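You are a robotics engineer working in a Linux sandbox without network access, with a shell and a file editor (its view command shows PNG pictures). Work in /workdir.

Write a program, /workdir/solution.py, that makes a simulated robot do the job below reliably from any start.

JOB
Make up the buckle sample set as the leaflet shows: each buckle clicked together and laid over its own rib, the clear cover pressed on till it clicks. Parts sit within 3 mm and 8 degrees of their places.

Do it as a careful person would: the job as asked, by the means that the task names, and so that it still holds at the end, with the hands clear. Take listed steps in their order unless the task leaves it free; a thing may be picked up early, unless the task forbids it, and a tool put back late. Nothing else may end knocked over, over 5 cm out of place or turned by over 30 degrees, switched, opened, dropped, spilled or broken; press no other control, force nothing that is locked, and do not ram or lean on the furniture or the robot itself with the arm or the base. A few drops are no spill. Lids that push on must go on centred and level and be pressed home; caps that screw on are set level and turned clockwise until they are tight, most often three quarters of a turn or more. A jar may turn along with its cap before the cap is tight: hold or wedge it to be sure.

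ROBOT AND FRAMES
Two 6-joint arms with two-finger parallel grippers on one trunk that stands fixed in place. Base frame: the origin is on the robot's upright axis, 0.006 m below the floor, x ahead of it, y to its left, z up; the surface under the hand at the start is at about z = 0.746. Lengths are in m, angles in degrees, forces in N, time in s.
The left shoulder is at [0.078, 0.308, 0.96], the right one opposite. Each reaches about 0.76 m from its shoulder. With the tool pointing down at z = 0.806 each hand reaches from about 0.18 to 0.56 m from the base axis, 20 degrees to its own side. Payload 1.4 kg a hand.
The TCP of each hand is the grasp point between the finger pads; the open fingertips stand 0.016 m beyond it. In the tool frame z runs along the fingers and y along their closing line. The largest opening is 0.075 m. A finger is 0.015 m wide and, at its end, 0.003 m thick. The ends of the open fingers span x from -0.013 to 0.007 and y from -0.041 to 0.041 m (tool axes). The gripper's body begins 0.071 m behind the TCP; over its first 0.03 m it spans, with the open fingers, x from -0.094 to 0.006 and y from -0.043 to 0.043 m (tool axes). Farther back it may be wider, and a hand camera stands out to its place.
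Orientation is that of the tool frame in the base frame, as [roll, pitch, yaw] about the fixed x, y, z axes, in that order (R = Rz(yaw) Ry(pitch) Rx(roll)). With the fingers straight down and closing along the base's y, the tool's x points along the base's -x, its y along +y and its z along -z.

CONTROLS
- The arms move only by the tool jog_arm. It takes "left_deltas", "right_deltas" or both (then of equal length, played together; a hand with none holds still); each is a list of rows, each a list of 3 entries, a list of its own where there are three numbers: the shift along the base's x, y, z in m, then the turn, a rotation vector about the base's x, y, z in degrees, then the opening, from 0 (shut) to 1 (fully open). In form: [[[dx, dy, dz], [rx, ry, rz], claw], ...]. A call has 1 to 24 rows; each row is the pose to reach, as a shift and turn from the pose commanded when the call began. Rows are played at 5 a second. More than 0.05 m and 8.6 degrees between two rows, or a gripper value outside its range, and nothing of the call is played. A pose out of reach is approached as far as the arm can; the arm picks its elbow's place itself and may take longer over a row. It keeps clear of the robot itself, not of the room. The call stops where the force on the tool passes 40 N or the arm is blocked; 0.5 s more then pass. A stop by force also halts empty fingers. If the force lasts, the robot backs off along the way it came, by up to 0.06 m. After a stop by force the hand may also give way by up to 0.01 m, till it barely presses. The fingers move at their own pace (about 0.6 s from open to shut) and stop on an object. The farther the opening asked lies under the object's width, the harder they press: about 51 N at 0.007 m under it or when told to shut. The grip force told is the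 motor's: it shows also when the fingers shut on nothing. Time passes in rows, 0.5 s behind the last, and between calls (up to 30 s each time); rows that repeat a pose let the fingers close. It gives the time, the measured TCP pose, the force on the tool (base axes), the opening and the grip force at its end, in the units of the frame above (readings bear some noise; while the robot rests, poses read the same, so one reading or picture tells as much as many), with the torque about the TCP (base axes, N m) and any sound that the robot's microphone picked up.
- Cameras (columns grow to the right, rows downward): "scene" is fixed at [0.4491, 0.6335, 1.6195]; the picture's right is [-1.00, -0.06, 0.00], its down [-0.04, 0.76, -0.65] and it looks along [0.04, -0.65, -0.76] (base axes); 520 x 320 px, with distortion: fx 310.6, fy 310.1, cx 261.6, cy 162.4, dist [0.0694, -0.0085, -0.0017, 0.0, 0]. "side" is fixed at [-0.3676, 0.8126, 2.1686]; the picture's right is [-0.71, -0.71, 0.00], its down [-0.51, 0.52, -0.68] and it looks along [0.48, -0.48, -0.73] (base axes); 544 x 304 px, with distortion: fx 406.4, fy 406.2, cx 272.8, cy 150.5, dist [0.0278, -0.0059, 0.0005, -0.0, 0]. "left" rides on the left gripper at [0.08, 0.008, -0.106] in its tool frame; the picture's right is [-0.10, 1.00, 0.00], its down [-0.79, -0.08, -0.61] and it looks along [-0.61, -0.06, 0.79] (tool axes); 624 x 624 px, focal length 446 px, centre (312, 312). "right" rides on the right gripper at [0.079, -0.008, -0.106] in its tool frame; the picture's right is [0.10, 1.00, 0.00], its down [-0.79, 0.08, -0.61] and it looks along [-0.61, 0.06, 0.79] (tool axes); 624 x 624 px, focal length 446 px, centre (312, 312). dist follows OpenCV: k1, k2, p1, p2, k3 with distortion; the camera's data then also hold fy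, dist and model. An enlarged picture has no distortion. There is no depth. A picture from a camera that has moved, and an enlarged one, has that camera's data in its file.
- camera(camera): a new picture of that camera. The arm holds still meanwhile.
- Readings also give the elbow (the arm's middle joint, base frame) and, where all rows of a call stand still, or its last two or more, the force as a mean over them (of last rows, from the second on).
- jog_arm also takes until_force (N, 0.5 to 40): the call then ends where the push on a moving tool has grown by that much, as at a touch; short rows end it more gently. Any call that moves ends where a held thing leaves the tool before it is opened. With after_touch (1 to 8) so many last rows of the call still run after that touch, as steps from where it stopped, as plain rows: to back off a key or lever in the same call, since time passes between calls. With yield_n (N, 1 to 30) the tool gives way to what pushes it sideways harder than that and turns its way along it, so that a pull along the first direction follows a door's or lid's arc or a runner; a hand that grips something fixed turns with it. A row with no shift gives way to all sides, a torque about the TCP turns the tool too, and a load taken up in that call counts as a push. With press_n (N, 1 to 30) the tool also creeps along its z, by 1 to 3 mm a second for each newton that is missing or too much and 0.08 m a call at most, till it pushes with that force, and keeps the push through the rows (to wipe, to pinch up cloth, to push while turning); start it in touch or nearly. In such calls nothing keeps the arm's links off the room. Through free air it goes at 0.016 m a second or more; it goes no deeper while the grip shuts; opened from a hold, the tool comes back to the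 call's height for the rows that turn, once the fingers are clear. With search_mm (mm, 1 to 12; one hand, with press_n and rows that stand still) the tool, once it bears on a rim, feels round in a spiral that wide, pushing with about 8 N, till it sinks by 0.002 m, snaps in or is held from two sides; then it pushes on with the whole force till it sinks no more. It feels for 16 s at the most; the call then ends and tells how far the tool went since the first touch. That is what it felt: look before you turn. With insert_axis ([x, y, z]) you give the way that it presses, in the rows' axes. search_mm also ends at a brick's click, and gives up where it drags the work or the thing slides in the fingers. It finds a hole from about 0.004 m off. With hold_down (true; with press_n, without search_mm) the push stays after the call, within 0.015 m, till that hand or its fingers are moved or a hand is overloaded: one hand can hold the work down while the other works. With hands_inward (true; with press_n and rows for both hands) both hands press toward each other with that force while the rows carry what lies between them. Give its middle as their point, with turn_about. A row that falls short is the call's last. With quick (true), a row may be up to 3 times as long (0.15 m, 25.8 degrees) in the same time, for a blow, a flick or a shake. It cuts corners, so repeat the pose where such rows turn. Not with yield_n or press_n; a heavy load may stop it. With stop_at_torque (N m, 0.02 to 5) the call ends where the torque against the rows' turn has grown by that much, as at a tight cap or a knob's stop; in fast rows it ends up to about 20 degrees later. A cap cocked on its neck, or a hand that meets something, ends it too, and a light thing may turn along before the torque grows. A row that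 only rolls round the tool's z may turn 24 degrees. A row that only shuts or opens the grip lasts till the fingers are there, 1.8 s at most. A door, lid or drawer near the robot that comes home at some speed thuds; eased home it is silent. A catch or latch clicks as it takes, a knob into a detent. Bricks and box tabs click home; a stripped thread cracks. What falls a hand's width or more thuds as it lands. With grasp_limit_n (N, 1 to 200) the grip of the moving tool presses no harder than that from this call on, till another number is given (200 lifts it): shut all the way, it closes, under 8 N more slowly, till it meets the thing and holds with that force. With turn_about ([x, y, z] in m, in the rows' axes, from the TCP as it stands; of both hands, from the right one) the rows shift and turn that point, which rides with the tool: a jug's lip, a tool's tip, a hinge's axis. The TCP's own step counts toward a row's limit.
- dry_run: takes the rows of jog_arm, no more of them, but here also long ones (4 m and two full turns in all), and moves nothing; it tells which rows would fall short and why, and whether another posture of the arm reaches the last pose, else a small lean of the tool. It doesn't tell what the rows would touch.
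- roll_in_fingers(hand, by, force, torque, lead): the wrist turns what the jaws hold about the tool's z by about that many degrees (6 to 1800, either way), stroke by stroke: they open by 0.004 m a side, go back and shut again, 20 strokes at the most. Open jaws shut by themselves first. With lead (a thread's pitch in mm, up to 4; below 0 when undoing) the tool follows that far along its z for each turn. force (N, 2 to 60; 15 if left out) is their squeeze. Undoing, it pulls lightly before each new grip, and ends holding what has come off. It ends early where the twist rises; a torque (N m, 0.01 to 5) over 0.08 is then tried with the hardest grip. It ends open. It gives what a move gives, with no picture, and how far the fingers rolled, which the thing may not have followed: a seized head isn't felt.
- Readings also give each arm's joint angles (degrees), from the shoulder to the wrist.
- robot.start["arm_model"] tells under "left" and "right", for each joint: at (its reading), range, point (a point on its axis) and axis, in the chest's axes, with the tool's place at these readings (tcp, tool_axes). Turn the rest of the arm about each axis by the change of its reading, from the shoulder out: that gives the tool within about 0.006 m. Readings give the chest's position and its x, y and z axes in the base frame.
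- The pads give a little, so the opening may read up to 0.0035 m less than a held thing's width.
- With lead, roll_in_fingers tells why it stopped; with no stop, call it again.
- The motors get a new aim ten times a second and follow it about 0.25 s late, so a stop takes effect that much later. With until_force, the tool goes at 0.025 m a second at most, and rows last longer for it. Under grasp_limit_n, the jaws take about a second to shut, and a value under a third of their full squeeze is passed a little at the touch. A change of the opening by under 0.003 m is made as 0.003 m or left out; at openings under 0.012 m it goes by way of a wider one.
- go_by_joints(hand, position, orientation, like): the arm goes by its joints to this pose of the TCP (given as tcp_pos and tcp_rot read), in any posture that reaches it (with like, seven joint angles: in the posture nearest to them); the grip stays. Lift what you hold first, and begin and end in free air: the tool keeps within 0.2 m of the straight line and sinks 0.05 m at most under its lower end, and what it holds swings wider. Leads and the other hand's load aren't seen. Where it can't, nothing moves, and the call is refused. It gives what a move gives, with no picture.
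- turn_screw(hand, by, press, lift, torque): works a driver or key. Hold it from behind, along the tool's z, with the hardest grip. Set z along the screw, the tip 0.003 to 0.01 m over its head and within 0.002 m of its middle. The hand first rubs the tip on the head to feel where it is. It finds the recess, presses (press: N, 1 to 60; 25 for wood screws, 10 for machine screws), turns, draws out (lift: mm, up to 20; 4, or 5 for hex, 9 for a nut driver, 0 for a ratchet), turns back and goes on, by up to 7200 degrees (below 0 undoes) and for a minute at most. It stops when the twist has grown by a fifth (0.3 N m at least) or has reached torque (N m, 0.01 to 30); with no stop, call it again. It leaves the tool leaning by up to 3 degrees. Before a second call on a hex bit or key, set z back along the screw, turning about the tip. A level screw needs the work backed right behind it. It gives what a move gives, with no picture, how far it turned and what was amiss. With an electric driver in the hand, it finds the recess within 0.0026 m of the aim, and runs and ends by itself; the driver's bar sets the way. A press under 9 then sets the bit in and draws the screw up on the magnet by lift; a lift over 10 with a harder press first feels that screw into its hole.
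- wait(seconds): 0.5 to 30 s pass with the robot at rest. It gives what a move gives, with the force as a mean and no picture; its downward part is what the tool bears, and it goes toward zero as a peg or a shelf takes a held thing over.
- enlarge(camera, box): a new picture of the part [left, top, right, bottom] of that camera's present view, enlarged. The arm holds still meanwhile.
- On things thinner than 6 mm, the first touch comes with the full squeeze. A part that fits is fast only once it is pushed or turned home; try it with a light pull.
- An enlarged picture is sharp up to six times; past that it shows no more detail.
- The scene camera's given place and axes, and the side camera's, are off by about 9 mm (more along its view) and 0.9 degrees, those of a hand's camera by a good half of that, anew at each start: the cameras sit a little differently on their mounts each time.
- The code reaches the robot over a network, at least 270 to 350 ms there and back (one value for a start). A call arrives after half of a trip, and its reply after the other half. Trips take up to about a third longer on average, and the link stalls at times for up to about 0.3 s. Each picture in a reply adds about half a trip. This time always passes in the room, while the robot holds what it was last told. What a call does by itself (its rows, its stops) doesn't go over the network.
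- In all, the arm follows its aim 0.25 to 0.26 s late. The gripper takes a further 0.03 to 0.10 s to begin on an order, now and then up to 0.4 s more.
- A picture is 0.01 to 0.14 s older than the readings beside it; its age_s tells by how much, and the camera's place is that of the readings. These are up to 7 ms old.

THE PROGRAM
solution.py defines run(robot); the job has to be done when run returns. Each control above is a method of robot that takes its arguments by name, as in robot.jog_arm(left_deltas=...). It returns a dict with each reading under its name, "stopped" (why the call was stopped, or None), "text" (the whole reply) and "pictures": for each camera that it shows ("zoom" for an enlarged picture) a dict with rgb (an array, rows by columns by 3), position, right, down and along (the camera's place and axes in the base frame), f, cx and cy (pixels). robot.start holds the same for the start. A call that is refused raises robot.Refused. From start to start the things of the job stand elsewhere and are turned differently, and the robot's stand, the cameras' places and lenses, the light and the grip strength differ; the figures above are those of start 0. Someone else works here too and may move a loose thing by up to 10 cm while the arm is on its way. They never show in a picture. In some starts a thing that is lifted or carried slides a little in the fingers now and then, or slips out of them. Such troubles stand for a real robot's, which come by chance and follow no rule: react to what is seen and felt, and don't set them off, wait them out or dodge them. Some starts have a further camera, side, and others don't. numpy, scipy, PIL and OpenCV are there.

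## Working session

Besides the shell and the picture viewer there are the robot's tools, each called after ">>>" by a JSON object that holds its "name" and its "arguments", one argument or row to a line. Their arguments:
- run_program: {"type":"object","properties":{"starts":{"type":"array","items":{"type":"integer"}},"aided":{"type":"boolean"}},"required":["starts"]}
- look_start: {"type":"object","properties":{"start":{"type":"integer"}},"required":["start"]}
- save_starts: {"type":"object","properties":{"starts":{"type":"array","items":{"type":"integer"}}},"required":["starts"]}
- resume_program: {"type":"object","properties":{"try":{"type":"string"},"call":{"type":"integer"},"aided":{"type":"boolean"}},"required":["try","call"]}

Start 0 reads:
time_s: 0.0
left_tcp_pos: [0.284, 0.4209, 0.9601]
left_tcp_rot: [179.8, -2.0, -179.2]
left_contact_force: [0.6, 0.5, -0.7]
left_wrist_torque: [-0.03, 0.02, 0.03]
left_width: 0.0749
left_grip_force: 0.1
left_joint angles: [-23.8, 6.6, 0.0, 102.5, 72.6, 91.0, -23.1]
left_elbow: [0.1063, 0.32, 1.2219]
right_tcp_pos: [0.311, -0.242, 0.9605]
right_tcp_rot: [178.8, 0.6, -179.4]
right_contact_force: [-0.5, 0.1, -0.3]
right_wrist_torque: [-0.01, 0.0, -0.02]
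right_width: 0.0749
right_grip_force: 0.0
right_joint angles: [10.6, 5.7, 0.0, 103.0, 70.6, 88.9, 10.0]
right_elbow: [0.1052, -0.2911, 1.223]
chest position: [-0.0, -0.0001, 0.9601]
chest axes: [[1.0, 0.0002, 0.0], [-0.0002, 1.0, 0.0], [0.0, 0.0, 1.0]]
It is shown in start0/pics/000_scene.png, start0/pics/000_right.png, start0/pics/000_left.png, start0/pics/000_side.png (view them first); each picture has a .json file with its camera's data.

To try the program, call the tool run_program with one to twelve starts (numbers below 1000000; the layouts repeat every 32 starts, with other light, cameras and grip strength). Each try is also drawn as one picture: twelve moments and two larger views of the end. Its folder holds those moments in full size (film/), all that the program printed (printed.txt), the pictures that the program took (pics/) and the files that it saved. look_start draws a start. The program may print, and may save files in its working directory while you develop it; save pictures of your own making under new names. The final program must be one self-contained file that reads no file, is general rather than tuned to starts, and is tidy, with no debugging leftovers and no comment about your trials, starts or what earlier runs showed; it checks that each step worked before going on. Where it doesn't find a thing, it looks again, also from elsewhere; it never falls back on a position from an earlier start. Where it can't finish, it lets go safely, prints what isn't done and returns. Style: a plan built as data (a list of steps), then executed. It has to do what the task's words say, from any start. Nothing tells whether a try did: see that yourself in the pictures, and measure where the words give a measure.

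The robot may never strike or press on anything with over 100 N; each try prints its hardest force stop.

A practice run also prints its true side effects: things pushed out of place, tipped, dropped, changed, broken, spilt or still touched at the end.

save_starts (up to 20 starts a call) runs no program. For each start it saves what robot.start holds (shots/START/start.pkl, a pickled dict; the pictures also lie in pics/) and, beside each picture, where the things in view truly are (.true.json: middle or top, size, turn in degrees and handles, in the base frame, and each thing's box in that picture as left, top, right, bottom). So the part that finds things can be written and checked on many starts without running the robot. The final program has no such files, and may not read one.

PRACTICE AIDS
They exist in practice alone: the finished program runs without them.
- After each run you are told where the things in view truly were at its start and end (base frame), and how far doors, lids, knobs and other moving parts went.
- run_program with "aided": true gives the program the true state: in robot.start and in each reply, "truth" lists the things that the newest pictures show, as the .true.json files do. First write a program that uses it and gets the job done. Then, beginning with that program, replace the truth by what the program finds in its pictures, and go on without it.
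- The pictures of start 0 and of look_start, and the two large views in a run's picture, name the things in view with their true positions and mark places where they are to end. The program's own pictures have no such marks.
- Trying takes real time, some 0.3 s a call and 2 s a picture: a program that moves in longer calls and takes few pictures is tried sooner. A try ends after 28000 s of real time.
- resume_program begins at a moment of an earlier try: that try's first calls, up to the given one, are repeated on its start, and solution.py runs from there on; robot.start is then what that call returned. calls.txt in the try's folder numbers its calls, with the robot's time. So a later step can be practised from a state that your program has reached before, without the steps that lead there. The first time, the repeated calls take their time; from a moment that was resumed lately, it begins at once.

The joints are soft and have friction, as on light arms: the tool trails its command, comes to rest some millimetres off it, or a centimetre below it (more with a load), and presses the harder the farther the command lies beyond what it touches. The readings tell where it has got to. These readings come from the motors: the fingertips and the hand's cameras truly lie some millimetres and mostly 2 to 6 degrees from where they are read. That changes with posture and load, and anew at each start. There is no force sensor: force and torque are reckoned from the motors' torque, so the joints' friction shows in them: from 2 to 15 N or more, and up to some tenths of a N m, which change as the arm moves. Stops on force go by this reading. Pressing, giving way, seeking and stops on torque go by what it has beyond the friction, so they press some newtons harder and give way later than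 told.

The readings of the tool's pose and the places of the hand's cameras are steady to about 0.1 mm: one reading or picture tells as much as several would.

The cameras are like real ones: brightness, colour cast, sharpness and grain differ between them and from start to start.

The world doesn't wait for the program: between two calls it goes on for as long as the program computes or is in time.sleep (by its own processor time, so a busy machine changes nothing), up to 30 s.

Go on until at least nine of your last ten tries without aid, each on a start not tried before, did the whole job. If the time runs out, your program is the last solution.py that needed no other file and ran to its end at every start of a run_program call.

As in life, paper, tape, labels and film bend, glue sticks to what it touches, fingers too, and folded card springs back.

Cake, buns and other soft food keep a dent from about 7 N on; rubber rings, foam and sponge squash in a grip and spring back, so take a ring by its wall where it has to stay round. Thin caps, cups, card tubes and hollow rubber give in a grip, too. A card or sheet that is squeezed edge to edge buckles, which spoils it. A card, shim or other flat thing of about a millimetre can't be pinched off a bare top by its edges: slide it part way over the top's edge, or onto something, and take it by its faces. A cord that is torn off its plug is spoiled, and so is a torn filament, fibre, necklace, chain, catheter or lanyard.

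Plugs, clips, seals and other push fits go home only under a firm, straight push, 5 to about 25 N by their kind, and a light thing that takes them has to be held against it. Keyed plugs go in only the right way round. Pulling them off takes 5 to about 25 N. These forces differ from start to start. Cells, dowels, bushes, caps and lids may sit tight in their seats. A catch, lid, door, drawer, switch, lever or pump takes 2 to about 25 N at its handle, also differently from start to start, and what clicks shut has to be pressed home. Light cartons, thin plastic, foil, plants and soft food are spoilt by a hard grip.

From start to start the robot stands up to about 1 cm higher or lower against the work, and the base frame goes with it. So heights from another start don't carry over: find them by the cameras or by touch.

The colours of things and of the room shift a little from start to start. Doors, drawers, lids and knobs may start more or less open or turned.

```bash
cd /workdir; ls -laR . | head -50; cat start0/pics/*.json; nproc; free -g
```

```text
.:
total 16
drwxr-xr-x  4 agent agent 4096 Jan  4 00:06 .
drwxr-xr-x 22 root  root  4096 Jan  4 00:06 ..
drwxr-xr-x  2 agent agent 4096 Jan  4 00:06 pics
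drwxr-xr-x  3 agent agent 4096 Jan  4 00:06 start0

./pics:
total 8
drwxr-xr-x 2 agent agent 4096 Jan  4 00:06 .
drwxr-xr-x 4 agent agent 4096 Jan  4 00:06 ..

./start0:
total 12
drwxr-xr-x 3 agent agent 4096 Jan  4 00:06 .
drwxr-xr-x 4 agent agent 4096 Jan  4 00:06 ..
drwxr-xr-x 2 agent agent 4096 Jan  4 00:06 pics

./start0/pics:
total 1424
drwxr-xr-x 2 agent agent   4096 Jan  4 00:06 .
drwxr-xr-x 3 agent agent   4096 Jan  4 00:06 ..
-rw-r--r-- 1 agent agent    198 Jan  1  1970 000_left.json
-rw-r--r-- 1 agent agent 498586 Jan  1  1970 000_left.png
-rw-r--r-- 1 agent agent    197 Jan  1  1970 000_right.json
-rw-r--r-- 1 agent agent 436544 Jan  1  1970 000_right.png
-rw-r--r-- 1 agent agent    274 Jan  1  1970 000_scene.json
-rw-r--r-- 1 agent agent 271368 Jan  1  1970 000_scene.png
-rw-r--r-- 1 agent agent    276 Jan  1  1970 000_side.json
-rw-r--r-- 1 agent agent 219432 Jan  1  1970 000_side.png
{"position": [0.2081, 0.4272, 1.0688], "right": [0.0851, 0.9963, 0.0008], "down": [0.8087, -0.0696, 0.5841], "along": [0.5821, -0.049, -0.8117], "f": 445.7, "cx": 312.0, "cy": 312.0, "age_s": 0.021}{"position": [0.2319, -0.2538, 1.0664], "right": [-0.1079, 0.994, 0.0203], "down": [0.7806, 0.072, 0.6209], "along": [0.6157, 0.0829, -0.7836], "f": 445.7, "cx": 312.0, "cy": 312.0, "age_s": 0.028}{"position": [0.4491, 0.6335, 1.6195], "right": [-0.9983, -0.0576, 0.0], "down": [-0.044, 0.7619, -0.6462], "along": [0.0373, -0.6451, -0.7632], "f": 310.6, "cx": 261.6, "cy": 162.4, "fy": 310.1, "dist": [0.0694, -0.0085, -0.0017, 0.0, 0], "model": "radial", "age_s": 0.071}{"position": [-0.3676, 0.8126, 2.1686], "right": [-0.7079, -0.7063, 0.0], "down": [-0.5148, 0.5159, -0.6847], "along": [0.4836, -0.4847, -0.7288], "f": 406.4, "cx": 272.8, "cy": 150.5, "fy": 406.2, "dist": [0.0278, -0.0059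, 0.0005, -0.0, 0], "model": "radial", "age_s": 0.091}2
               total        used        free      shared  buff/cache   available
Mem:               3           0           3           0           0           3
Swap:              0           0           0
```

View /workdir/start0/pics/000_scene.png

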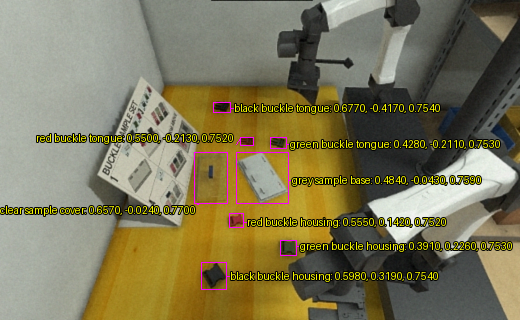

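View /workdir/start0/pics/000_right.png

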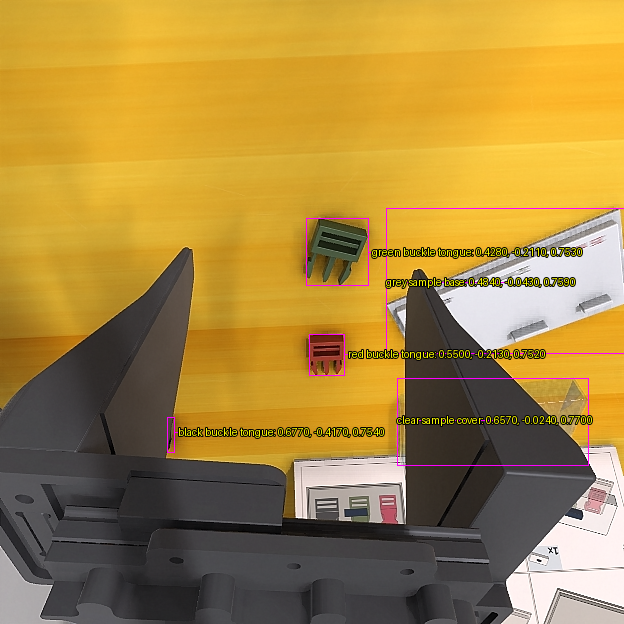

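View /workdir/start0/pics/000_left.png

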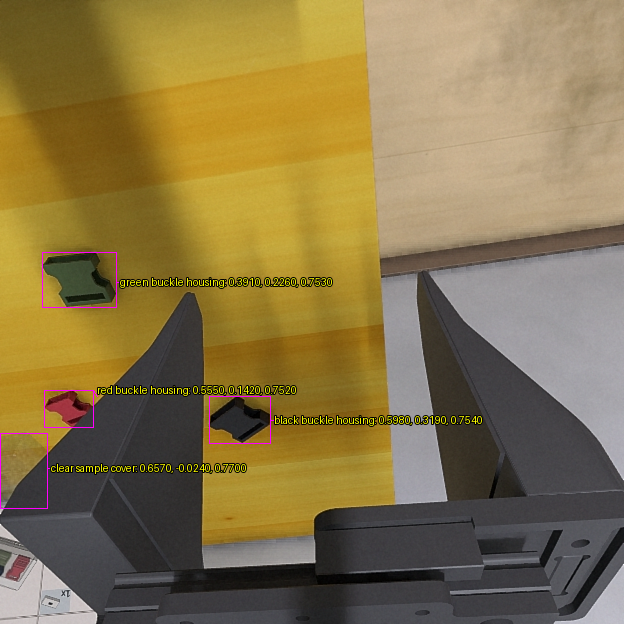

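View /workdir/start0/pics/000_side.png

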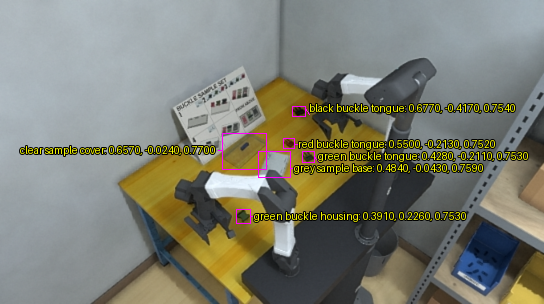

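>>> {"name": "save_starts", "arguments": {
  "starts": [0,1,2,3,4,5,6,7,8,9,10,11,12,13,14,15]
}}

```text
shots/0: start.pkl, pics/000_scene.true.json, pics/000_right.true.json, pics/000_left.true.json, pics/000_side.true.json
shots/1: start.pkl, pics/000_scene.true.json, pics/000_right.true.json, pics/000_left.true.json, pics/000_side.true.json
shots/2: start.pkl, pics/000_scene.true.json, pics/000_right.true.json, pics/000_left.true.json, pics/000_side.true.json
shots/3: start.pkl, pics/000_scene.true.json, pics/000_right.true.json, pics/000_left.true.json, pics/000_side.true.json
shots/4: start.pkl, pics/000_scene.true.json, pics/000_right.true.json, pics/000_left.true.json, pics/000_side.true.json
shots/5: start.pkl, pics/000_scene.true.json, pics/000_right.true.json, pics/000_left.true.json, pics/000_side.true.json
shots/6: start.pkl, pics/000_scene.true.json, pics/000_right.true.json, pics/000_left.true.json, pics/000_side.true.json
shots/7: start.pkl, pics/000_scene.true.json, pics/000_right.true.json, pics/000_left.true.json, pics/000_side.true.json
shots/8: start.pkl, pics/000_scene.true.json, pics/000_right.true.json, pics/000_left.true.json, pics/000_side.true.json
shots/9: start.pkl, pics/000_scene.true.json, pics/000_right.true.json, pics/000_left.true.json, pics/000_side.true.json
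shots/10: start.pkl, pics/000_scene.true.json, pics/000_right.true.json, pics/000_left.true.json, pics/000_side.true.json
shots/11: start.pkl, pics/000_scene.true.json, pics/000_right.true.json, pics/000_left.true.json, pics/000_side.true.json
shots/12: start.pkl, pics/000_scene.true.json, pics/000_right.true.json, pics/000_left.true.json, pics/000_side.true.json
shots/13: start.pkl, pics/000_scene.true.json, pics/000_right.true.json, pics/000_left.true.json, pics/000_side.true.json
shots/14: start.pkl, pics/000_scene.true.json, pics/000_right.true.json, pics/000_left.true.json, pics/000_side.true.json
shots/15: start.pkl, pics/000_scene.true.json, pics/000_right.true.json, pics/000_left.true.json, pics/000_side.true.json
```

```bash
cd /workdir; ls -R shots | head -40; for f in shots/0/pics/*.true.json; do echo $f; cat $f; echo; done; python3 -c "
import pickle
s=pickle.load(open('shots/0/start.pkl','rb'))
for k,v in s.items():
    if k!='pictures': print(k,v)
print({k:list(v) for k,v in s['pictures'].items()})
"; python3 -V; pip list 2>/dev/null
```

```text
shots:
0
1
10
11
12
13
14
15
2
3
4
5
6
7
8
9

shots/0:
pics
start.pkl

shots/0/pics:
000_left.json
000_left.png
000_left.true.json
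000_right.json
000_right.png
000_right.true.json
000_scene.json
000_scene.png
000_scene.true.json
000_side.json
000_side.png
000_side.true.json

shots/1:
pics
start.pkl

shots/0/pics/000_left.true.json
{"time_s": 0.0, "things": [{"name": "grey sample base", "centre": [0.484, -0.043, 0.759], "size": [0.204, 0.108, 0.025], "yaw": -61.0, "tilt": 0, "foot_top_z": [0.746, 0.771]}, {"name": "red buckle housing", "centre": [0.555, 0.142, 0.752], "size": [0.034, 0.012, 0.04], "yaw": -71.0, "tilt": 90, "foot_top_z": [0.746, 0.758], "box": [44, 390, 93, 427]}, {"name": "green buckle housing", "centre": [0.391, 0.226, 0.753], "size": [0.041, 0.013, 0.044], "yaw": -90.0, "tilt": 90, "foot_top_z": [0.746, 0.759], "box": [42, 252, 116, 307]}, {"name": "black buckle housing", "centre": [0.598, 0.319, 0.754], "size": [0.049, 0.015, 0.049], "yaw": -51.0, "tilt": 90, "foot_top_z": [0.746, 0.761], "box": [209, 396, 270, 443]}, {"name": "red buckle tongue", "centre": [0.55, -0.213, 0.752], "size": [0.034, 0.012, 0.05], "yaw": -88.0, "tilt": 90, "foot_top_z": [0.746, 0.758]}, {"name": "green buckle tongue", "centre": [0.428, -0.211, 0.753], "size": [0.041, 0.013, 0.054], "yaw": -105.0, "tilt": 90, "foot_top_z": [0.746, 0.759]}, {"name": "black buckle tongue", "centre": [0.677, -0.417, 0.754], "size": [0.049, 0.015, 0.059], "yaw": -101.0, "tilt": 90, "foot_top_z": [0.746, 0.761]}, {"name": "clear sample cover", "centre": [0.657, -0.024, 0.77], "size": [0.199, 0.103, 0.047], "yaw": -83.0, "tilt": 0, "foot_top_z": [0.746, 0.793], "box": [0, 433, 47, 508]}]}
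shots/0/pics/000_right.true.json
{"time_s": 0.0, "things": [{"name": "grey sample base", "centre": [0.484, -0.043, 0.759], "size": [0.204, 0.108, 0.025], "yaw": -61.0, "tilt": 0, "foot_top_z": [0.746, 0.771], "box": [386, 208, 624, 353]}, {"name": "red buckle housing", "centre": [0.555, 0.142, 0.752], "size": [0.034, 0.012, 0.04], "yaw": -71.0, "tilt": 90, "foot_top_z": [0.746, 0.758]}, {"name": "green buckle housing", "centre": [0.391, 0.226, 0.753], "size": [0.041, 0.013, 0.044], "yaw": -90.0, "tilt": 90, "foot_top_z": [0.746, 0.759]}, {"name": "black buckle housing", "centre": [0.598, 0.319, 0.754], "size": [0.049, 0.015, 0.049], "yaw": -51.0, "tilt": 90, "foot_top_z": [0.746, 0.761]}, {"name": "red buckle tongue", "centre": [0.55, -0.213, 0.752], "size": [0.034, 0.012, 0.05], "yaw": -88.0, "tilt": 90, "foot_top_z": [0.746, 0.758], "box": [309, 334, 344, 375]}, {"name": "green buckle tongue", "centre": [0.428, -0.211, 0.753], "size": [0.041, 0.013, 0.054], "yaw": -105.0, "tilt": 90, "foot_top_z": [0.746, 0.759], "box": [306, 218, 368, 285]}, {"name": "black buckle tongue", "centre": [0.677, -0.417, 0.754], "size": [0.049, 0.015, 0.059], "yaw": -101.0, "tilt": 90, "foot_top_z": [0.746, 0.761], "box": [167, 417, 174, 452]}, {"name": "clear sample cover", "centre": [0.657, -0.024, 0.77], "size": [0.199, 0.103, 0.047], "yaw": -83.0, "tilt": 0, "foot_top_z": [0.746, 0.793], "box": [397, 378, 588, 465]}]}
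shots/0/pics/000_scene.true.json
{"time_s": 0.0, "things": [{"name": "grey sample base", "centre": [0.484, -0.043, 0.759], "size": [0.204, 0.108, 0.025], "yaw": -61.0, "tilt": 0, "foot_top_z": [0.746, 0.771], "box": [236, 152, 288, 203]}, {"name": "red buckle housing", "centre": [0.555, 0.142, 0.752], "size": [0.034, 0.012, 0.04], "yaw": -71.0, "tilt": 90, "foot_top_z": [0.746, 0.758], "box": [229, 213, 243, 227]}, {"name": "green buckle housing", "centre": [0.391, 0.226, 0.753], "size": [0.041, 0.013, 0.044], "yaw": -90.0, "tilt": 90, "foot_top_z": [0.746, 0.759], "box": [280, 240, 296, 255]}, {"name": "black buckle housing", "centre": [0.598, 0.319, 0.754], "size": [0.049, 0.015, 0.049], "yaw": -51.0, "tilt": 90, "foot_top_z": [0.746, 0.761], "box": [201, 262, 226, 289]}, {"name": "red buckle tongue", "centre": [0.55, -0.213, 0.752], "size": [0.034, 0.012, 0.05], "yaw": -88.0, "tilt": 90, "foot_top_z": [0.746, 0.758], "box": [240, 137, 253, 145]}, {"name": "green buckle tongue", "centre": [0.428, -0.211, 0.753], "size": [0.041, 0.013, 0.054], "yaw": -105.0, "tilt": 90, "foot_top_z": [0.746, 0.759], "box": [270, 137, 286, 148]}, {"name": "black buckle tongue", "centre": [0.677, -0.417, 0.754], "size": [0.049, 0.015, 0.059], "yaw": -101.0, "tilt": 90, "foot_top_z": [0.746, 0.761], "box": [213, 102, 230, 112]}, {"name": "clear sample cover", "centre": [0.657, -0.024, 0.77], "size": [0.199, 0.103, 0.047], "yaw": -83.0, "tilt": 0, "foot_top_z": [0.746, 0.793], "box": [194, 152, 227, 203]}]}
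shots/0/pics/000_side.true.json
{"time_s": 0.0, "things": [{"name": "grey sample base", "centre": [0.484, -0.043, 0.759], "size": [0.204, 0.108, 0.025], "yaw": -61.0, "tilt": 0, "foot_top_z": [0.746, 0.771], "box": [258, 151, 290, 177]}, {"name": "red buckle housing", "centre": [0.555, 0.142, 0.752], "size": [0.034, 0.012, 0.04], "yaw": -71.0, "tilt": 90, "foot_top_z": [0.746, 0.758]}, {"name": "green buckle housing", "centre": [0.391, 0.226, 0.753], "size": [0.041, 0.013, 0.044], "yaw": -90.0, "tilt": 90, "foot_top_z": [0.746, 0.759], "box": [236, 209, 250, 223]}, {"name": "black buckle housing", "centre": [0.598, 0.319, 0.754], "size": [0.049, 0.015, 0.049], "yaw": -51.0, "tilt": 90, "foot_top_z": [0.746, 0.761]}, {"name": "red buckle tongue", "centre": [0.55, -0.213, 0.752], "size": [0.034, 0.012, 0.05], "yaw": -88.0, "tilt": 90, "foot_top_z": [0.746, 0.758], "box": [283, 138, 294, 148]}, {"name": "green buckle tongue", "centre": [0.428, -0.211, 0.753], "size": [0.041, 0.013, 0.054], "yaw": -105.0, "tilt": 90, "foot_top_z": [0.746, 0.759], "box": [302, 151, 314, 162]}, {"name": "black buckle tongue", "centre": [0.677, -0.417, 0.754], "size": [0.049, 0.015, 0.059], "yaw": -101.0, "tilt": 90, "foot_top_z": [0.746, 0.761], "box": [292, 106, 305, 116]}, {"name": "clear sample cover", "centre": [0.657, -0.024, 0.77], "size": [0.199, 0.103, 0.047], "yaw": -83.0, "tilt": 0, "foot_top_z": [0.746, 0.793], "box": [222, 133, 266, 169]}]}
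stopped None
text time_s: 0.0
left_tcp_pos: [0.284, 0.4209, 0.9601]
left_tcp_rot: [179.8, -2.0, -179.2]
left_contact_force: [0.6, 0.5, -0.7]
left_wrist_torque: [-0.03, 0.02, 0.03]
left_width: 0.0749
left_grip_force: 0.1
left_joint angles: [-23.8, 6.6, 0.0, 102.5, 72.6, 91.0, -23.1]
left_elbow: [0.1063, 0.32, 1.2219]
right_tcp_pos: [0.311, -0.242, 0.9605]
right_tcp_rot: [178.8, 0.6, -179.4]
right_contact_force: [-0.5, 0.1, -0.3]
right_wrist_torque: [-0.01, 0.0, -0.02]
right_width: 0.0749
right_grip_force: 0.0
right_joint angles: [10.6, 5.7, 0.0, 103.0, 70.6, 88.9, 10.0]
right_elbow: [0.1052, -0.2911, 1.223]
chest position: [-0.0, -0.0001, 0.9601]
chest axes: [[1.0, 0.0002, 0.0], [-0.0002, 1.0, 0.0], [0.0, 0.0, 1.0]]
time_s 0.0
left_tcp_pos [0.284, 0.4209, 0.9601]
left_tcp_rot [179.8, -2.0, -179.2]
left_contact_force [0.6, 0.5, -0.7]
left_wrist_torque [-0.03, 0.02, 0.03]
left_width 0.0749
left_grip_force 0.1
left_joint angles [-23.8, 6.6, 0.0, 102.5, 72.6, 91.0, -23.1]
left_elbow [0.1063, 0.32, 1.2219]
right_tcp_pos [0.311, -0.242, 0.9605]
right_tcp_rot [178.8, 0.6, -179.4]
right_contact_force [-0.5, 0.1, -0.3]
right_wrist_torque [-0.01, 0.0, -0.02]
right_width 0.0749
right_grip_force 0.0
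right_joint angles [10.6, 5.7, 0.0, 103.0, 70.6, 88.9, 10.0]
right_elbow [0.1052, -0.2911, 1.223]
chest position [-0.0, -0.0001, 0.9601]
chest axes [[1.0, 0.0002, 0.0], [-0.0002, 1.0, 0.0], [0.0, 0.0, 1.0]]
arm_model {'left': {'at': [-23.84, 6.61, 0.0, 102.55, 72.57, 91.0, -23.08], 'range': [[-148.0, 173.0], [-88.0, 118.0], [0.0, 0.0], [2.0, 175.0], [-88.0, 88.0], [2.0, 178.0], [-118.0, 118.0]], 'point': [[0.06, 0.3, -0.0409], [0.0783, 0.3081, 0.0], [0.0783, 0.3081, 0.0], [0.1061, 0.3203, 0.2622], [0.3358, 0.4218, 0.2385], [0.3699, 0.4369, 0.1634], [0.3325, 0.4211, 0.1293]], 'axis': [[0.0, 0.0, -1.0], [-0.4041, 0.9147, 0.0], [0.0, 0.0, 0.0], [-0.4041, 0.9147, 0.0], [-0.4041, 0.9147, 0.0], [0.9143, 0.4039, -0.0301], [0.0346, -0.0038, 0.9994]], 'slides': [False, False, False, False, False, False, False], 'tcp': [0.284, 0.421, -0.0001], 'tool_axes': [[-0.9993, -0.0131, 0.0345], [-0.0129, 0.9999, 0.0042], [-0.0346, 0.0038, -0.9994]]}, 'right': {'at': [10.6, 5.68, 0.0, 102.97, 70.58, 88.87, 9.98], 'range': [[-148.0, 173.0], [-88.0, 118.0], [0.0, 0.0], [2.0, 175.0], [-88.0, 88.0], [2.0, 178.0], [-118.0, 118.0]], 'point': [[0.06, -0.3, -0.0409], [0.0797, -0.2963, 0.0], [0.0797, -0.2963, 0.0], [0.1054, -0.2915, 0.2627], [0.3524, -0.2452, 0.2412], [0.3922, -0.2378, 0.1677], [0.3537, -0.2443, 0.1319]], 'axis': [[0.0, 0.0, 1.0], [-0.184, 0.9829, 0.0], [0.0, 0.0, 0.0], [-0.184, 0.9829, 0.0], [-0.184, 0.9829, 0.0], [-0.9828, -0.184, -0.0133], [0.0095, 0.0218, -0.9997]], 'slides': [False, False, False, False, False, False, False], 'tcp': [0.3109, -0.2419, 0.0005], 'tool_axes': [[-0.9999, -0.0109, -0.0097], [-0.0111, 0.9997, 0.0217], [0.0095, 0.0218, -0.9997]]}}
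{'scene': ['position', 'right', 'down', 'along', 'f', 'cx', 'cy', 'fy', 'dist', 'model', 'age_s', 'rgb'], 'right': ['position', 'right', 'down', 'along', 'f', 'cx', 'cy', 'age_s', 'rgb'], 'left': ['position', 'right', 'down', 'along', 'f', 'cx', 'cy', 'age_s', 'rgb'], 'side': ['position', 'right', 'down', 'along', 'f', 'cx', 'cy', 'fy', 'dist', 'model', 'age_s', 'rgb']}
Python 3.13.15
```

>>> {"name": "save_starts", "arguments": {
  "starts": [16,17,18,19,20,21,22,23,24,25,26,27,28,29,30,31]
}}

```text
shots/16: start.pkl, pics/000_scene.true.json, pics/000_right.true.json, pics/000_left.true.json, pics/000_side.true.json
shots/17: start.pkl, pics/000_scene.true.json, pics/000_right.true.json, pics/000_left.true.json, pics/000_side.true.json
shots/18: start.pkl, pics/000_scene.true.json, pics/000_right.true.json, pics/000_left.true.json, pics/000_side.true.json
shots/19: start.pkl, pics/000_scene.true.json, pics/000_right.true.json, pics/000_left.true.json, pics/000_side.true.json
shots/20: start.pkl, pics/000_scene.true.json, pics/000_right.true.json, pics/000_left.true.json, pics/000_side.true.json
shots/21: start.pkl, pics/000_scene.true.json, pics/000_right.true.json, pics/000_left.true.json, pics/000_side.true.json
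shots/22: start.pkl, pics/000_scene.true.json, pics/000_right.true.json, pics/000_left.true.json, pics/000_side.true.json
shots/23: start.pkl, pics/000_scene.true.json, pics/000_right.true.json, pics/000_left.true.json, pics/000_side.true.json
shots/24: start.pkl, pics/000_scene.true.json, pics/000_right.true.json, pics/000_left.true.json, pics/000_side.true.json
shots/25: start.pkl, pics/000_scene.true.json, pics/000_right.true.json, pics/000_left.true.json, pics/000_side.true.json
shots/26: start.pkl, pics/000_scene.true.json, pics/000_right.true.json, pics/000_left.true.json, pics/000_side.true.json
shots/27: start.pkl, pics/000_scene.true.json, pics/000_right.true.json, pics/000_left.true.json, pics/000_side.true.json
shots/28: start.pkl, pics/000_scene.true.json, pics/000_right.true.json, pics/000_left.true.json, pics/000_side.true.json
shots/29: start.pkl, pics/000_scene.true.json, pics/000_right.true.json, pics/000_left.true.json, pics/000_side.true.json
shots/30: start.pkl, pics/000_scene.true.json, pics/000_right.true.json, pics/000_left.true.json, pics/000_side.true.json
shots/31: start.pkl, pics/000_scene.true.json, pics/000_right.true.json, pics/000_left.true.json, pics/000_side.true.json
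```

```bash
cd /workdir; python3 -c "
import cv2, scipy, numpy, PIL; print(cv2.__version__, scipy.__version__, numpy.__version__)
import json,numpy as np
for s in range(16):
    t=json.load(open(f'shots/{s}/pics/000_scene.true.json'))['things']
    print(s)
    for x in t: print('   ',x['name'],x['centre'],x['size'],x['yaw'],x['tilt'],x['foot_top_z'], [k for k in x if k not in ('name','centre','size','yaw','tilt','foot_top_z','box')])
ims=[cv2.imread(f'shots/{s}/pics/000_scene.png') for s in range(16)]
print([i.shape for i in ims])
ims=[cv2.resize(i,(520,320)) for i in ims]
cv2.imwrite('pics/m.png',np.vstack([np.hstack(ims[i*4:i*4+4]) for i in range(4)]))
"; python3 -c "import matplotlib" ; python3 -c "import torch"; python3 -c "import numba"; which gcc g++ cc
```

```text
4.12.0 1.16.1 2.3.5
0
    grey sample base [0.484, -0.043, 0.759] [0.204, 0.108, 0.025] -61.0 0 [0.746, 0.771] []
    red buckle housing [0.555, 0.142, 0.752] [0.034, 0.012, 0.04] -71.0 90 [0.746, 0.758] []
    green buckle housing [0.391, 0.226, 0.753] [0.041, 0.013, 0.044] -90.0 90 [0.746, 0.759] []
    black buckle housing [0.598, 0.319, 0.754] [0.049, 0.015, 0.049] -51.0 90 [0.746, 0.761] []
    red buckle tongue [0.55, -0.213, 0.752] [0.034, 0.012, 0.05] -88.0 90 [0.746, 0.758] []
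    green buckle tongue [0.428, -0.211, 0.753] [0.041, 0.013, 0.054] -105.0 90 [0.746, 0.759] []
    black buckle tongue [0.677, -0.417, 0.754] [0.049, 0.015, 0.059] -101.0 90 [0.746, 0.761] []
    clear sample cover [0.657, -0.024, 0.77] [0.199, 0.103, 0.047] -83.0 0 [0.746, 0.793] []
1
    grey sample base [0.371, -0.071, 0.755] [0.204, 0.108, 0.025] 74.0 0 [0.743, 0.768] []
    red buckle housing [0.461, 0.117, 0.749] [0.034, 0.012, 0.04] -81.0 90 [0.743, 0.755] []
    green buckle housing [0.534, 0.211, 0.749] [0.041, 0.013, 0.044] -134.0 90 [0.743, 0.756] []
    black buckle housing [0.651, 0.284, 0.75] [0.049, 0.015, 0.049] -57.0 90 [0.743, 0.758] []
    red buckle tongue [0.508, -0.347, 0.749] [0.034, 0.012, 0.05] -112.0 90 [0.743, 0.755] []
    green buckle tongue [0.429, -0.237, 0.749] [0.041, 0.013, 0.054] -110.0 90 [0.743, 0.756] []
    black buckle tongue [0.431, -0.329, 0.75] [0.049, 0.015, 0.059] -92.0 90 [0.743, 0.758] []
    clear sample cover [0.626, -0.175, 0.766] [0.199, 0.103, 0.047] -87.0 0 [0.743, 0.79] []
2
    grey sample base [0.422, -0.094, 0.758] [0.204, 0.108, 0.025] 40.0 0 [0.746, 0.771] []
    red buckle housing [0.607, 0.045, 0.752] [0.034, 0.012, 0.04] -87.0 90 [0.746, 0.758] []
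    green buckle housing [0.417, 0.175, 0.752] [0.041, 0.013, 0.044] -121.0 90 [0.746, 0.759] []
    black buckle housing [0.554, 0.298, 0.753] [0.049, 0.015, 0.049] -108.0 90 [0.746, 0.761] []
    red buckle tongue [0.489, -0.397, 0.752] [0.034, 0.012, 0.05] -102.0 90 [0.746, 0.758] []
    green buckle tongue [0.474, -0.287, 0.752] [0.041, 0.013, 0.054] -67.0 90 [0.746, 0.759] []
    black buckle tongue [0.693, -0.357, 0.753] [0.049, 0.015, 0.059] -109.0 90 [0.746, 0.761] []
    clear sample cover [0.66, -0.148, 0.769] [0.199, 0.103, 0.047] -86.0 0 [0.746, 0.793] []
3
    grey sample base [0.377, -0.016, 0.753] [0.204, 0.108, 0.025] -72.0 0 [0.74, 0.765] []
    red buckle housing [0.519, 0.075, 0.746] [0.034, 0.012, 0.04] -77.0 90 [0.74, 0.752] []
    green buckle housing [0.459, 0.184, 0.747] [0.041, 0.013, 0.044] -124.0 90 [0.74, 0.753] []
    black buckle housing [0.668, 0.236, 0.748] [0.049, 0.015, 0.049] -76.0 90 [0.74, 0.755] []
    red buckle tongue [0.454, -0.382, 0.746] [0.034, 0.012, 0.05] -84.0 90 [0.74, 0.752] []
    green buckle tongue [0.401, -0.271, 0.747] [0.041, 0.013, 0.054] -98.0 90 [0.74, 0.753] []
    black buckle tongue [0.654, -0.427, 0.748] [0.049, 0.015, 0.059] -98.0 90 [0.74, 0.755] []
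    clear sample cover [0.66, 0.012, 0.764] [0.199, 0.103, 0.047] -100.0 0 [0.74, 0.787] []
4
    grey sample base [0.392, -0.038, 0.747] [0.204, 0.108, 0.025] -61.0 0 [0.735, 0.76] []
    red buckle housing [0.452, 0.118, 0.741] [0.034, 0.012, 0.04] -84.0 90 [0.735, 0.747] []
    green buckle housing [0.472, 0.201, 0.741] [0.041, 0.013, 0.044] -126.0 90 [0.735, 0.748] []
    black buckle housing [0.604, 0.3, 0.742] [0.049, 0.015, 0.049] -58.0 90 [0.735, 0.75] []
    red buckle tongue [0.504, -0.35, 0.741] [0.034, 0.012, 0.05] -120.0 90 [0.735, 0.747] []
    green buckle tongue [0.588, -0.155, 0.741] [0.041, 0.013, 0.054] -75.0 90 [0.735, 0.748] []
    black buckle tongue [0.562, -0.428, 0.742] [0.049, 0.015, 0.059] -82.0 90 [0.735, 0.75] []
    clear sample cover [0.625, 0.11, 0.758] [0.199, 0.103, 0.047] 84.0 0 [0.735, 0.782] []
5
    grey sample base [0.388, -0.073, 0.752] [0.204, 0.108, 0.025] -112.0 0 [0.739, 0.764] []
    red buckle housing [0.483, 0.143, 0.745] [0.034, 0.012, 0.04] -57.0 90 [0.739, 0.751] []
    green buckle housing [0.611, 0.084, 0.746] [0.041, 0.013, 0.044] -111.0 90 [0.739, 0.752] []
    black buckle housing [0.64, 0.188, 0.747] [0.049, 0.015, 0.049] -87.0 90 [0.739, 0.754] []
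    red buckle tongue [0.456, -0.349, 0.745] [0.034, 0.012, 0.05] -93.0 90 [0.739, 0.751] []
    green buckle tongue [0.491, -0.258, 0.746] [0.041, 0.013, 0.054] -101.0 90 [0.739, 0.752] []
    black buckle tongue [0.419, -0.422, 0.747] [0.049, 0.015, 0.059] -88.0 90 [0.739, 0.754] []
    clear sample cover [0.588, -0.088, 0.763] [0.199, 0.103, 0.047] -81.0 0 [0.739, 0.786] []
6
    grey sample base [0.554, -0.072, 0.758] [0.204, 0.108, 0.025] -173.0 0 [0.745, 0.77] []
    red buckle housing [0.43, 0.06, 0.751] [0.034, 0.012, 0.04] -90.0 90 [0.745, 0.757] []
    green buckle housing [0.514, 0.188, 0.752] [0.041, 0.013, 0.044] -100.0 90 [0.745, 0.758] []
    black buckle housing [0.7, 0.302, 0.753] [0.049, 0.015, 0.049] -97.0 90 [0.745, 0.76] []
    red buckle tongue [0.496, -0.276, 0.751] [0.034, 0.012, 0.05] -99.0 90 [0.745, 0.757] []
    green buckle tongue [0.464, -0.199, 0.752] [0.041, 0.013, 0.054] -85.0 90 [0.745, 0.758] []
    black buckle tongue [0.716, -0.414, 0.753] [0.049, 0.015, 0.059] -38.0 90 [0.745, 0.76] []
    clear sample cover [0.686, 0.126, 0.769] [0.199, 0.103, 0.047] -88.0 0 [0.745, 0.792] []
7
    grey sample base [0.345, -0.142, 0.749] [0.204, 0.108, 0.025] 79.0 0 [0.736, 0.761] []
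    red buckle housing [0.54, 0.1, 0.742] [0.034, 0.012, 0.04] -67.0 90 [0.736, 0.748] []
    green buckle housing [0.568, 0.039, 0.743] [0.041, 0.013, 0.044] -93.0 90 [0.736, 0.749] []
    black buckle housing [0.407, 0.224, 0.744] [0.049, 0.015, 0.049] -106.0 90 [0.736, 0.751] []
    red buckle tongue [0.467, -0.322, 0.742] [0.034, 0.012, 0.05] -130.0 90 [0.736, 0.748] []
    green buckle tongue [0.61, -0.242, 0.743] [0.041, 0.013, 0.054] -118.0 90 [0.736, 0.749] []
    black buckle tongue [0.561, -0.341, 0.744] [0.049, 0.015, 0.059] -62.0 90 [0.736, 0.751] []
    clear sample cover [0.546, -0.105, 0.76] [0.199, 0.103, 0.047] -168.0 0 [0.736, 0.783] []
8
    grey sample base [0.44, -0.09, 0.748] [0.204, 0.108, 0.025] -16.0 0 [0.736, 0.761] []
    red buckle housing [0.504, 0.087, 0.742] [0.034, 0.012, 0.04] -106.0 90 [0.736, 0.748] []
    green buckle housing [0.524, 0.157, 0.742] [0.041, 0.013, 0.044] -130.0 90 [0.736, 0.749] []
    black buckle housing [0.659, 0.091, 0.743] [0.049, 0.015, 0.049] -89.0 90 [0.736, 0.751] []
    red buckle tongue [0.354, -0.359, 0.742] [0.034, 0.012, 0.05] -135.0 90 [0.736, 0.748] []
    green buckle tongue [0.403, -0.25, 0.742] [0.041, 0.013, 0.054] -103.0 90 [0.736, 0.749] []
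    black buckle tongue [0.594, -0.397, 0.743] [0.049, 0.015, 0.059] -44.0 90 [0.736, 0.751] []
    clear sample cover [0.626, -0.23, 0.759] [0.199, 0.103, 0.047] 86.0 0 [0.736, 0.783] []
9
    grey sample base [0.446, 0.019, 0.743] [0.204, 0.108, 0.025] 95.0 0 [0.73, 0.755] []
    red buckle housing [0.592, 0.156, 0.736] [0.034, 0.012, 0.04] -79.0 90 [0.73, 0.742] []
    green buckle housing [0.363, 0.197, 0.737] [0.041, 0.013, 0.044] -101.0 90 [0.73, 0.743] []
    black buckle housing [0.622, 0.367, 0.738] [0.049, 0.015, 0.049] -111.0 90 [0.73, 0.745] []
    red buckle tongue [0.421, -0.24, 0.736] [0.034, 0.012, 0.05] -58.0 90 [0.73, 0.742] []
    green buckle tongue [0.415, -0.142, 0.737] [0.041, 0.013, 0.054] -88.0 90 [0.73, 0.743] []
    black buckle tongue [0.629, -0.386, 0.738] [0.049, 0.015, 0.059] -70.0 90 [0.73, 0.745] []
    clear sample cover [0.63, -0.062, 0.754] [0.199, 0.103, 0.047] -90.0 0 [0.73, 0.777] []
10
    grey sample base [0.422, 0.003, 0.762] [0.204, 0.108, 0.025] -180.0 0 [0.75, 0.775] []
    red buckle housing [0.504, 0.175, 0.756] [0.034, 0.012, 0.04] -63.0 90 [0.75, 0.762] []
    green buckle housing [0.427, 0.162, 0.756] [0.041, 0.013, 0.044] -113.0 90 [0.75, 0.763] []
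    black buckle housing [0.426, 0.323, 0.757] [0.049, 0.015, 0.049] -72.0 90 [0.75, 0.765] []
    red buckle tongue [0.497, -0.259, 0.756] [0.034, 0.012, 0.05] -113.0 90 [0.75, 0.762] []
    green buckle tongue [0.538, -0.159, 0.756] [0.041, 0.013, 0.054] -78.0 90 [0.75, 0.763] []
    black buckle tongue [0.696, -0.339, 0.757] [0.049, 0.015, 0.059] -86.0 90 [0.75, 0.765] []
    clear sample cover [0.649, -0.147, 0.773] [0.199, 0.103, 0.047] -94.0 0 [0.75, 0.797] []
11
    grey sample base [0.491, -0.078, 0.754] [0.204, 0.108, 0.025] -11.0 0 [0.741, 0.766] []
    red buckle housing [0.529, 0.106, 0.747] [0.034, 0.012, 0.04] -59.0 90 [0.741, 0.753] []
    green buckle housing [0.452, 0.201, 0.748] [0.041, 0.013, 0.044] -96.0 90 [0.741, 0.754] []
    black buckle housing [0.588, 0.261, 0.749] [0.049, 0.015, 0.049] -77.0 90 [0.741, 0.756] []
    red buckle tongue [0.435, -0.271, 0.747] [0.034, 0.012, 0.05] -75.0 90 [0.741, 0.753] []
    green buckle tongue [0.686, -0.24, 0.748] [0.041, 0.013, 0.054] -120.0 90 [0.741, 0.754] []
    black buckle tongue [0.661, -0.41, 0.749] [0.049, 0.015, 0.059] -110.0 90 [0.741, 0.756] []
    clear sample cover [0.68, -0.039, 0.765] [0.199, 0.103, 0.047] -84.0 0 [0.741, 0.788] []
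12
    grey sample base [0.474, -0.076, 0.745] [0.204, 0.108, 0.025] 150.0 0 [0.733, 0.758] []
    red buckle housing [0.409, 0.083, 0.739] [0.034, 0.012, 0.04] -79.0 90 [0.733, 0.745] []
    green buckle housing [0.499, 0.235, 0.739] [0.041, 0.013, 0.044] -138.0 90 [0.733, 0.746] []
    black buckle housing [0.634, 0.263, 0.74] [0.049, 0.015, 0.049] -98.0 90 [0.733, 0.748] []
    red buckle tongue [0.459, -0.33, 0.739] [0.034, 0.012, 0.05] -110.0 90 [0.733, 0.745] []
    green buckle tongue [0.525, -0.239, 0.739] [0.041, 0.013, 0.054] -105.0 90 [0.733, 0.746] []
    black buckle tongue [0.487, -0.447, 0.74] [0.049, 0.015, 0.059] -109.0 90 [0.733, 0.748] []
    clear sample cover [0.681, 0.04, 0.756] [0.199, 0.103, 0.047] -95.0 0 [0.733, 0.78] []
13
    grey sample base [0.333, 0.021, 0.754] [0.204, 0.108, 0.025] 59.0 0 [0.742, 0.767] []
    red buckle housing [0.483, 0.131, 0.748] [0.034, 0.012, 0.04] -63.0 90 [0.742, 0.754] []
    green buckle housing [0.418, 0.196, 0.748] [0.041, 0.013, 0.044] -74.0 90 [0.742, 0.755] []
    black buckle housing [0.639, 0.261, 0.749] [0.049, 0.015, 0.049] -103.0 90 [0.742, 0.757] []
    red buckle tongue [0.525, -0.206, 0.748] [0.034, 0.012, 0.05] -90.0 90 [0.742, 0.754] []
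    green buckle tongue [0.418, -0.209, 0.748] [0.041, 0.013, 0.054] -50.0 90 [0.742, 0.755] []
    black buckle tongue [0.605, -0.363, 0.749] [0.049, 0.015, 0.059] -95.0 90 [0.742, 0.757] []
    clear sample cover [0.59, -0.045, 0.765] [0.199, 0.103, 0.047] 87.0 0 [0.742, 0.789] []
14
    grey sample base [0.456, -0.085, 0.749] [0.204, 0.108, 0.025] -129.0 0 [0.736, 0.761] []
    red buckle housing [0.542, 0.062, 0.742] [0.034, 0.012, 0.04] -107.0 90 [0.736, 0.748] []
    green buckle housing [0.655, 0.057, 0.743] [0.041, 0.013, 0.044] -96.0 90 [0.736, 0.749] []
    black buckle housing [0.451, 0.105, 0.744] [0.049, 0.015, 0.049] -105.0 90 [0.736, 0.751] []
    red buckle tongue [0.411, -0.393, 0.742] [0.034, 0.012, 0.05] -103.0 90 [0.736, 0.748] []
    green buckle tongue [0.445, -0.313, 0.743] [0.041, 0.013, 0.054] -79.0 90 [0.736, 0.749] []
    black buckle tongue [0.543, -0.462, 0.744] [0.049, 0.015, 0.059] -51.0 90 [0.736, 0.751] []
    clear sample cover [0.631, -0.252, 0.76] [0.199, 0.103, 0.047] -92.0 0 [0.736, 0.783] []
15
    grey sample base [0.431, -0.115, 0.752] [0.204, 0.108, 0.025] 140.0 0 [0.74, 0.765] []
    red buckle housing [0.483, 0.027, 0.746] [0.034, 0.012, 0.04] -59.0 90 [0.74, 0.752] []
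    green buckle housing [0.575, 0.145, 0.746] [0.041, 0.013, 0.044] -87.0 90 [0.74, 0.753] []
    black buckle housing [0.461, 0.104, 0.747] [0.049, 0.015, 0.049] -101.0 90 [0.74, 0.755] []
    red buckle tongue [0.611, -0.338, 0.746] [0.034, 0.012, 0.05] -77.0 90 [0.74, 0.752] []
    green buckle tongue [0.532, -0.318, 0.746] [0.041, 0.013, 0.054] -90.0 90 [0.74, 0.753] []
    black buckle tongue [0.569, -0.503, 0.747] [0.049, 0.015, 0.059] -58.0 90 [0.74, 0.755] []
    clear sample cover [0.654, -0.145, 0.763] [0.199, 0.103, 0.047] -99.0 0 [0.74, 0.787] []
[(320, 520, 3), (320, 520, 3), (320, 520, 3), (320, 520, 3), (320, 520, 3), (320, 520, 3), (320, 520, 3), (320, 520, 3), (320, 520, 3), (320, 520, 3), (320, 520, 3), (320, 520, 3), (320, 520, 3), (320, 520, 3), (320, 520, 3), (320, 520, 3)]Traceback (most recent call last):
  File "<string>", line 1, in <module>
    import matplotlib
ModuleNotFoundError: No module named 'matplotlib'
Traceback (most recent call last):
  File "<string>", line 1, in <module>
    import torch
ModuleNotFoundError: No module named 'torch'
Traceback (most recent call last):
  File "<string>", line 1, in <module>
    import numba
ModuleNotFoundError: No module named 'numba'
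which: no gcc in (/usr/local/sbin:/usr/local/bin:/usr/sbin:/usr/bin:/sbin:/bin)
which: no g++ in (/usr/local/sbin:/usr/local/bin:/usr/sbin:/usr/bin:/sbin:/bin)
which: no cc in (/usr/local/sbin:/usr/local/bin:/usr/sbin:/usr/bin:/sbin:/bin)
```

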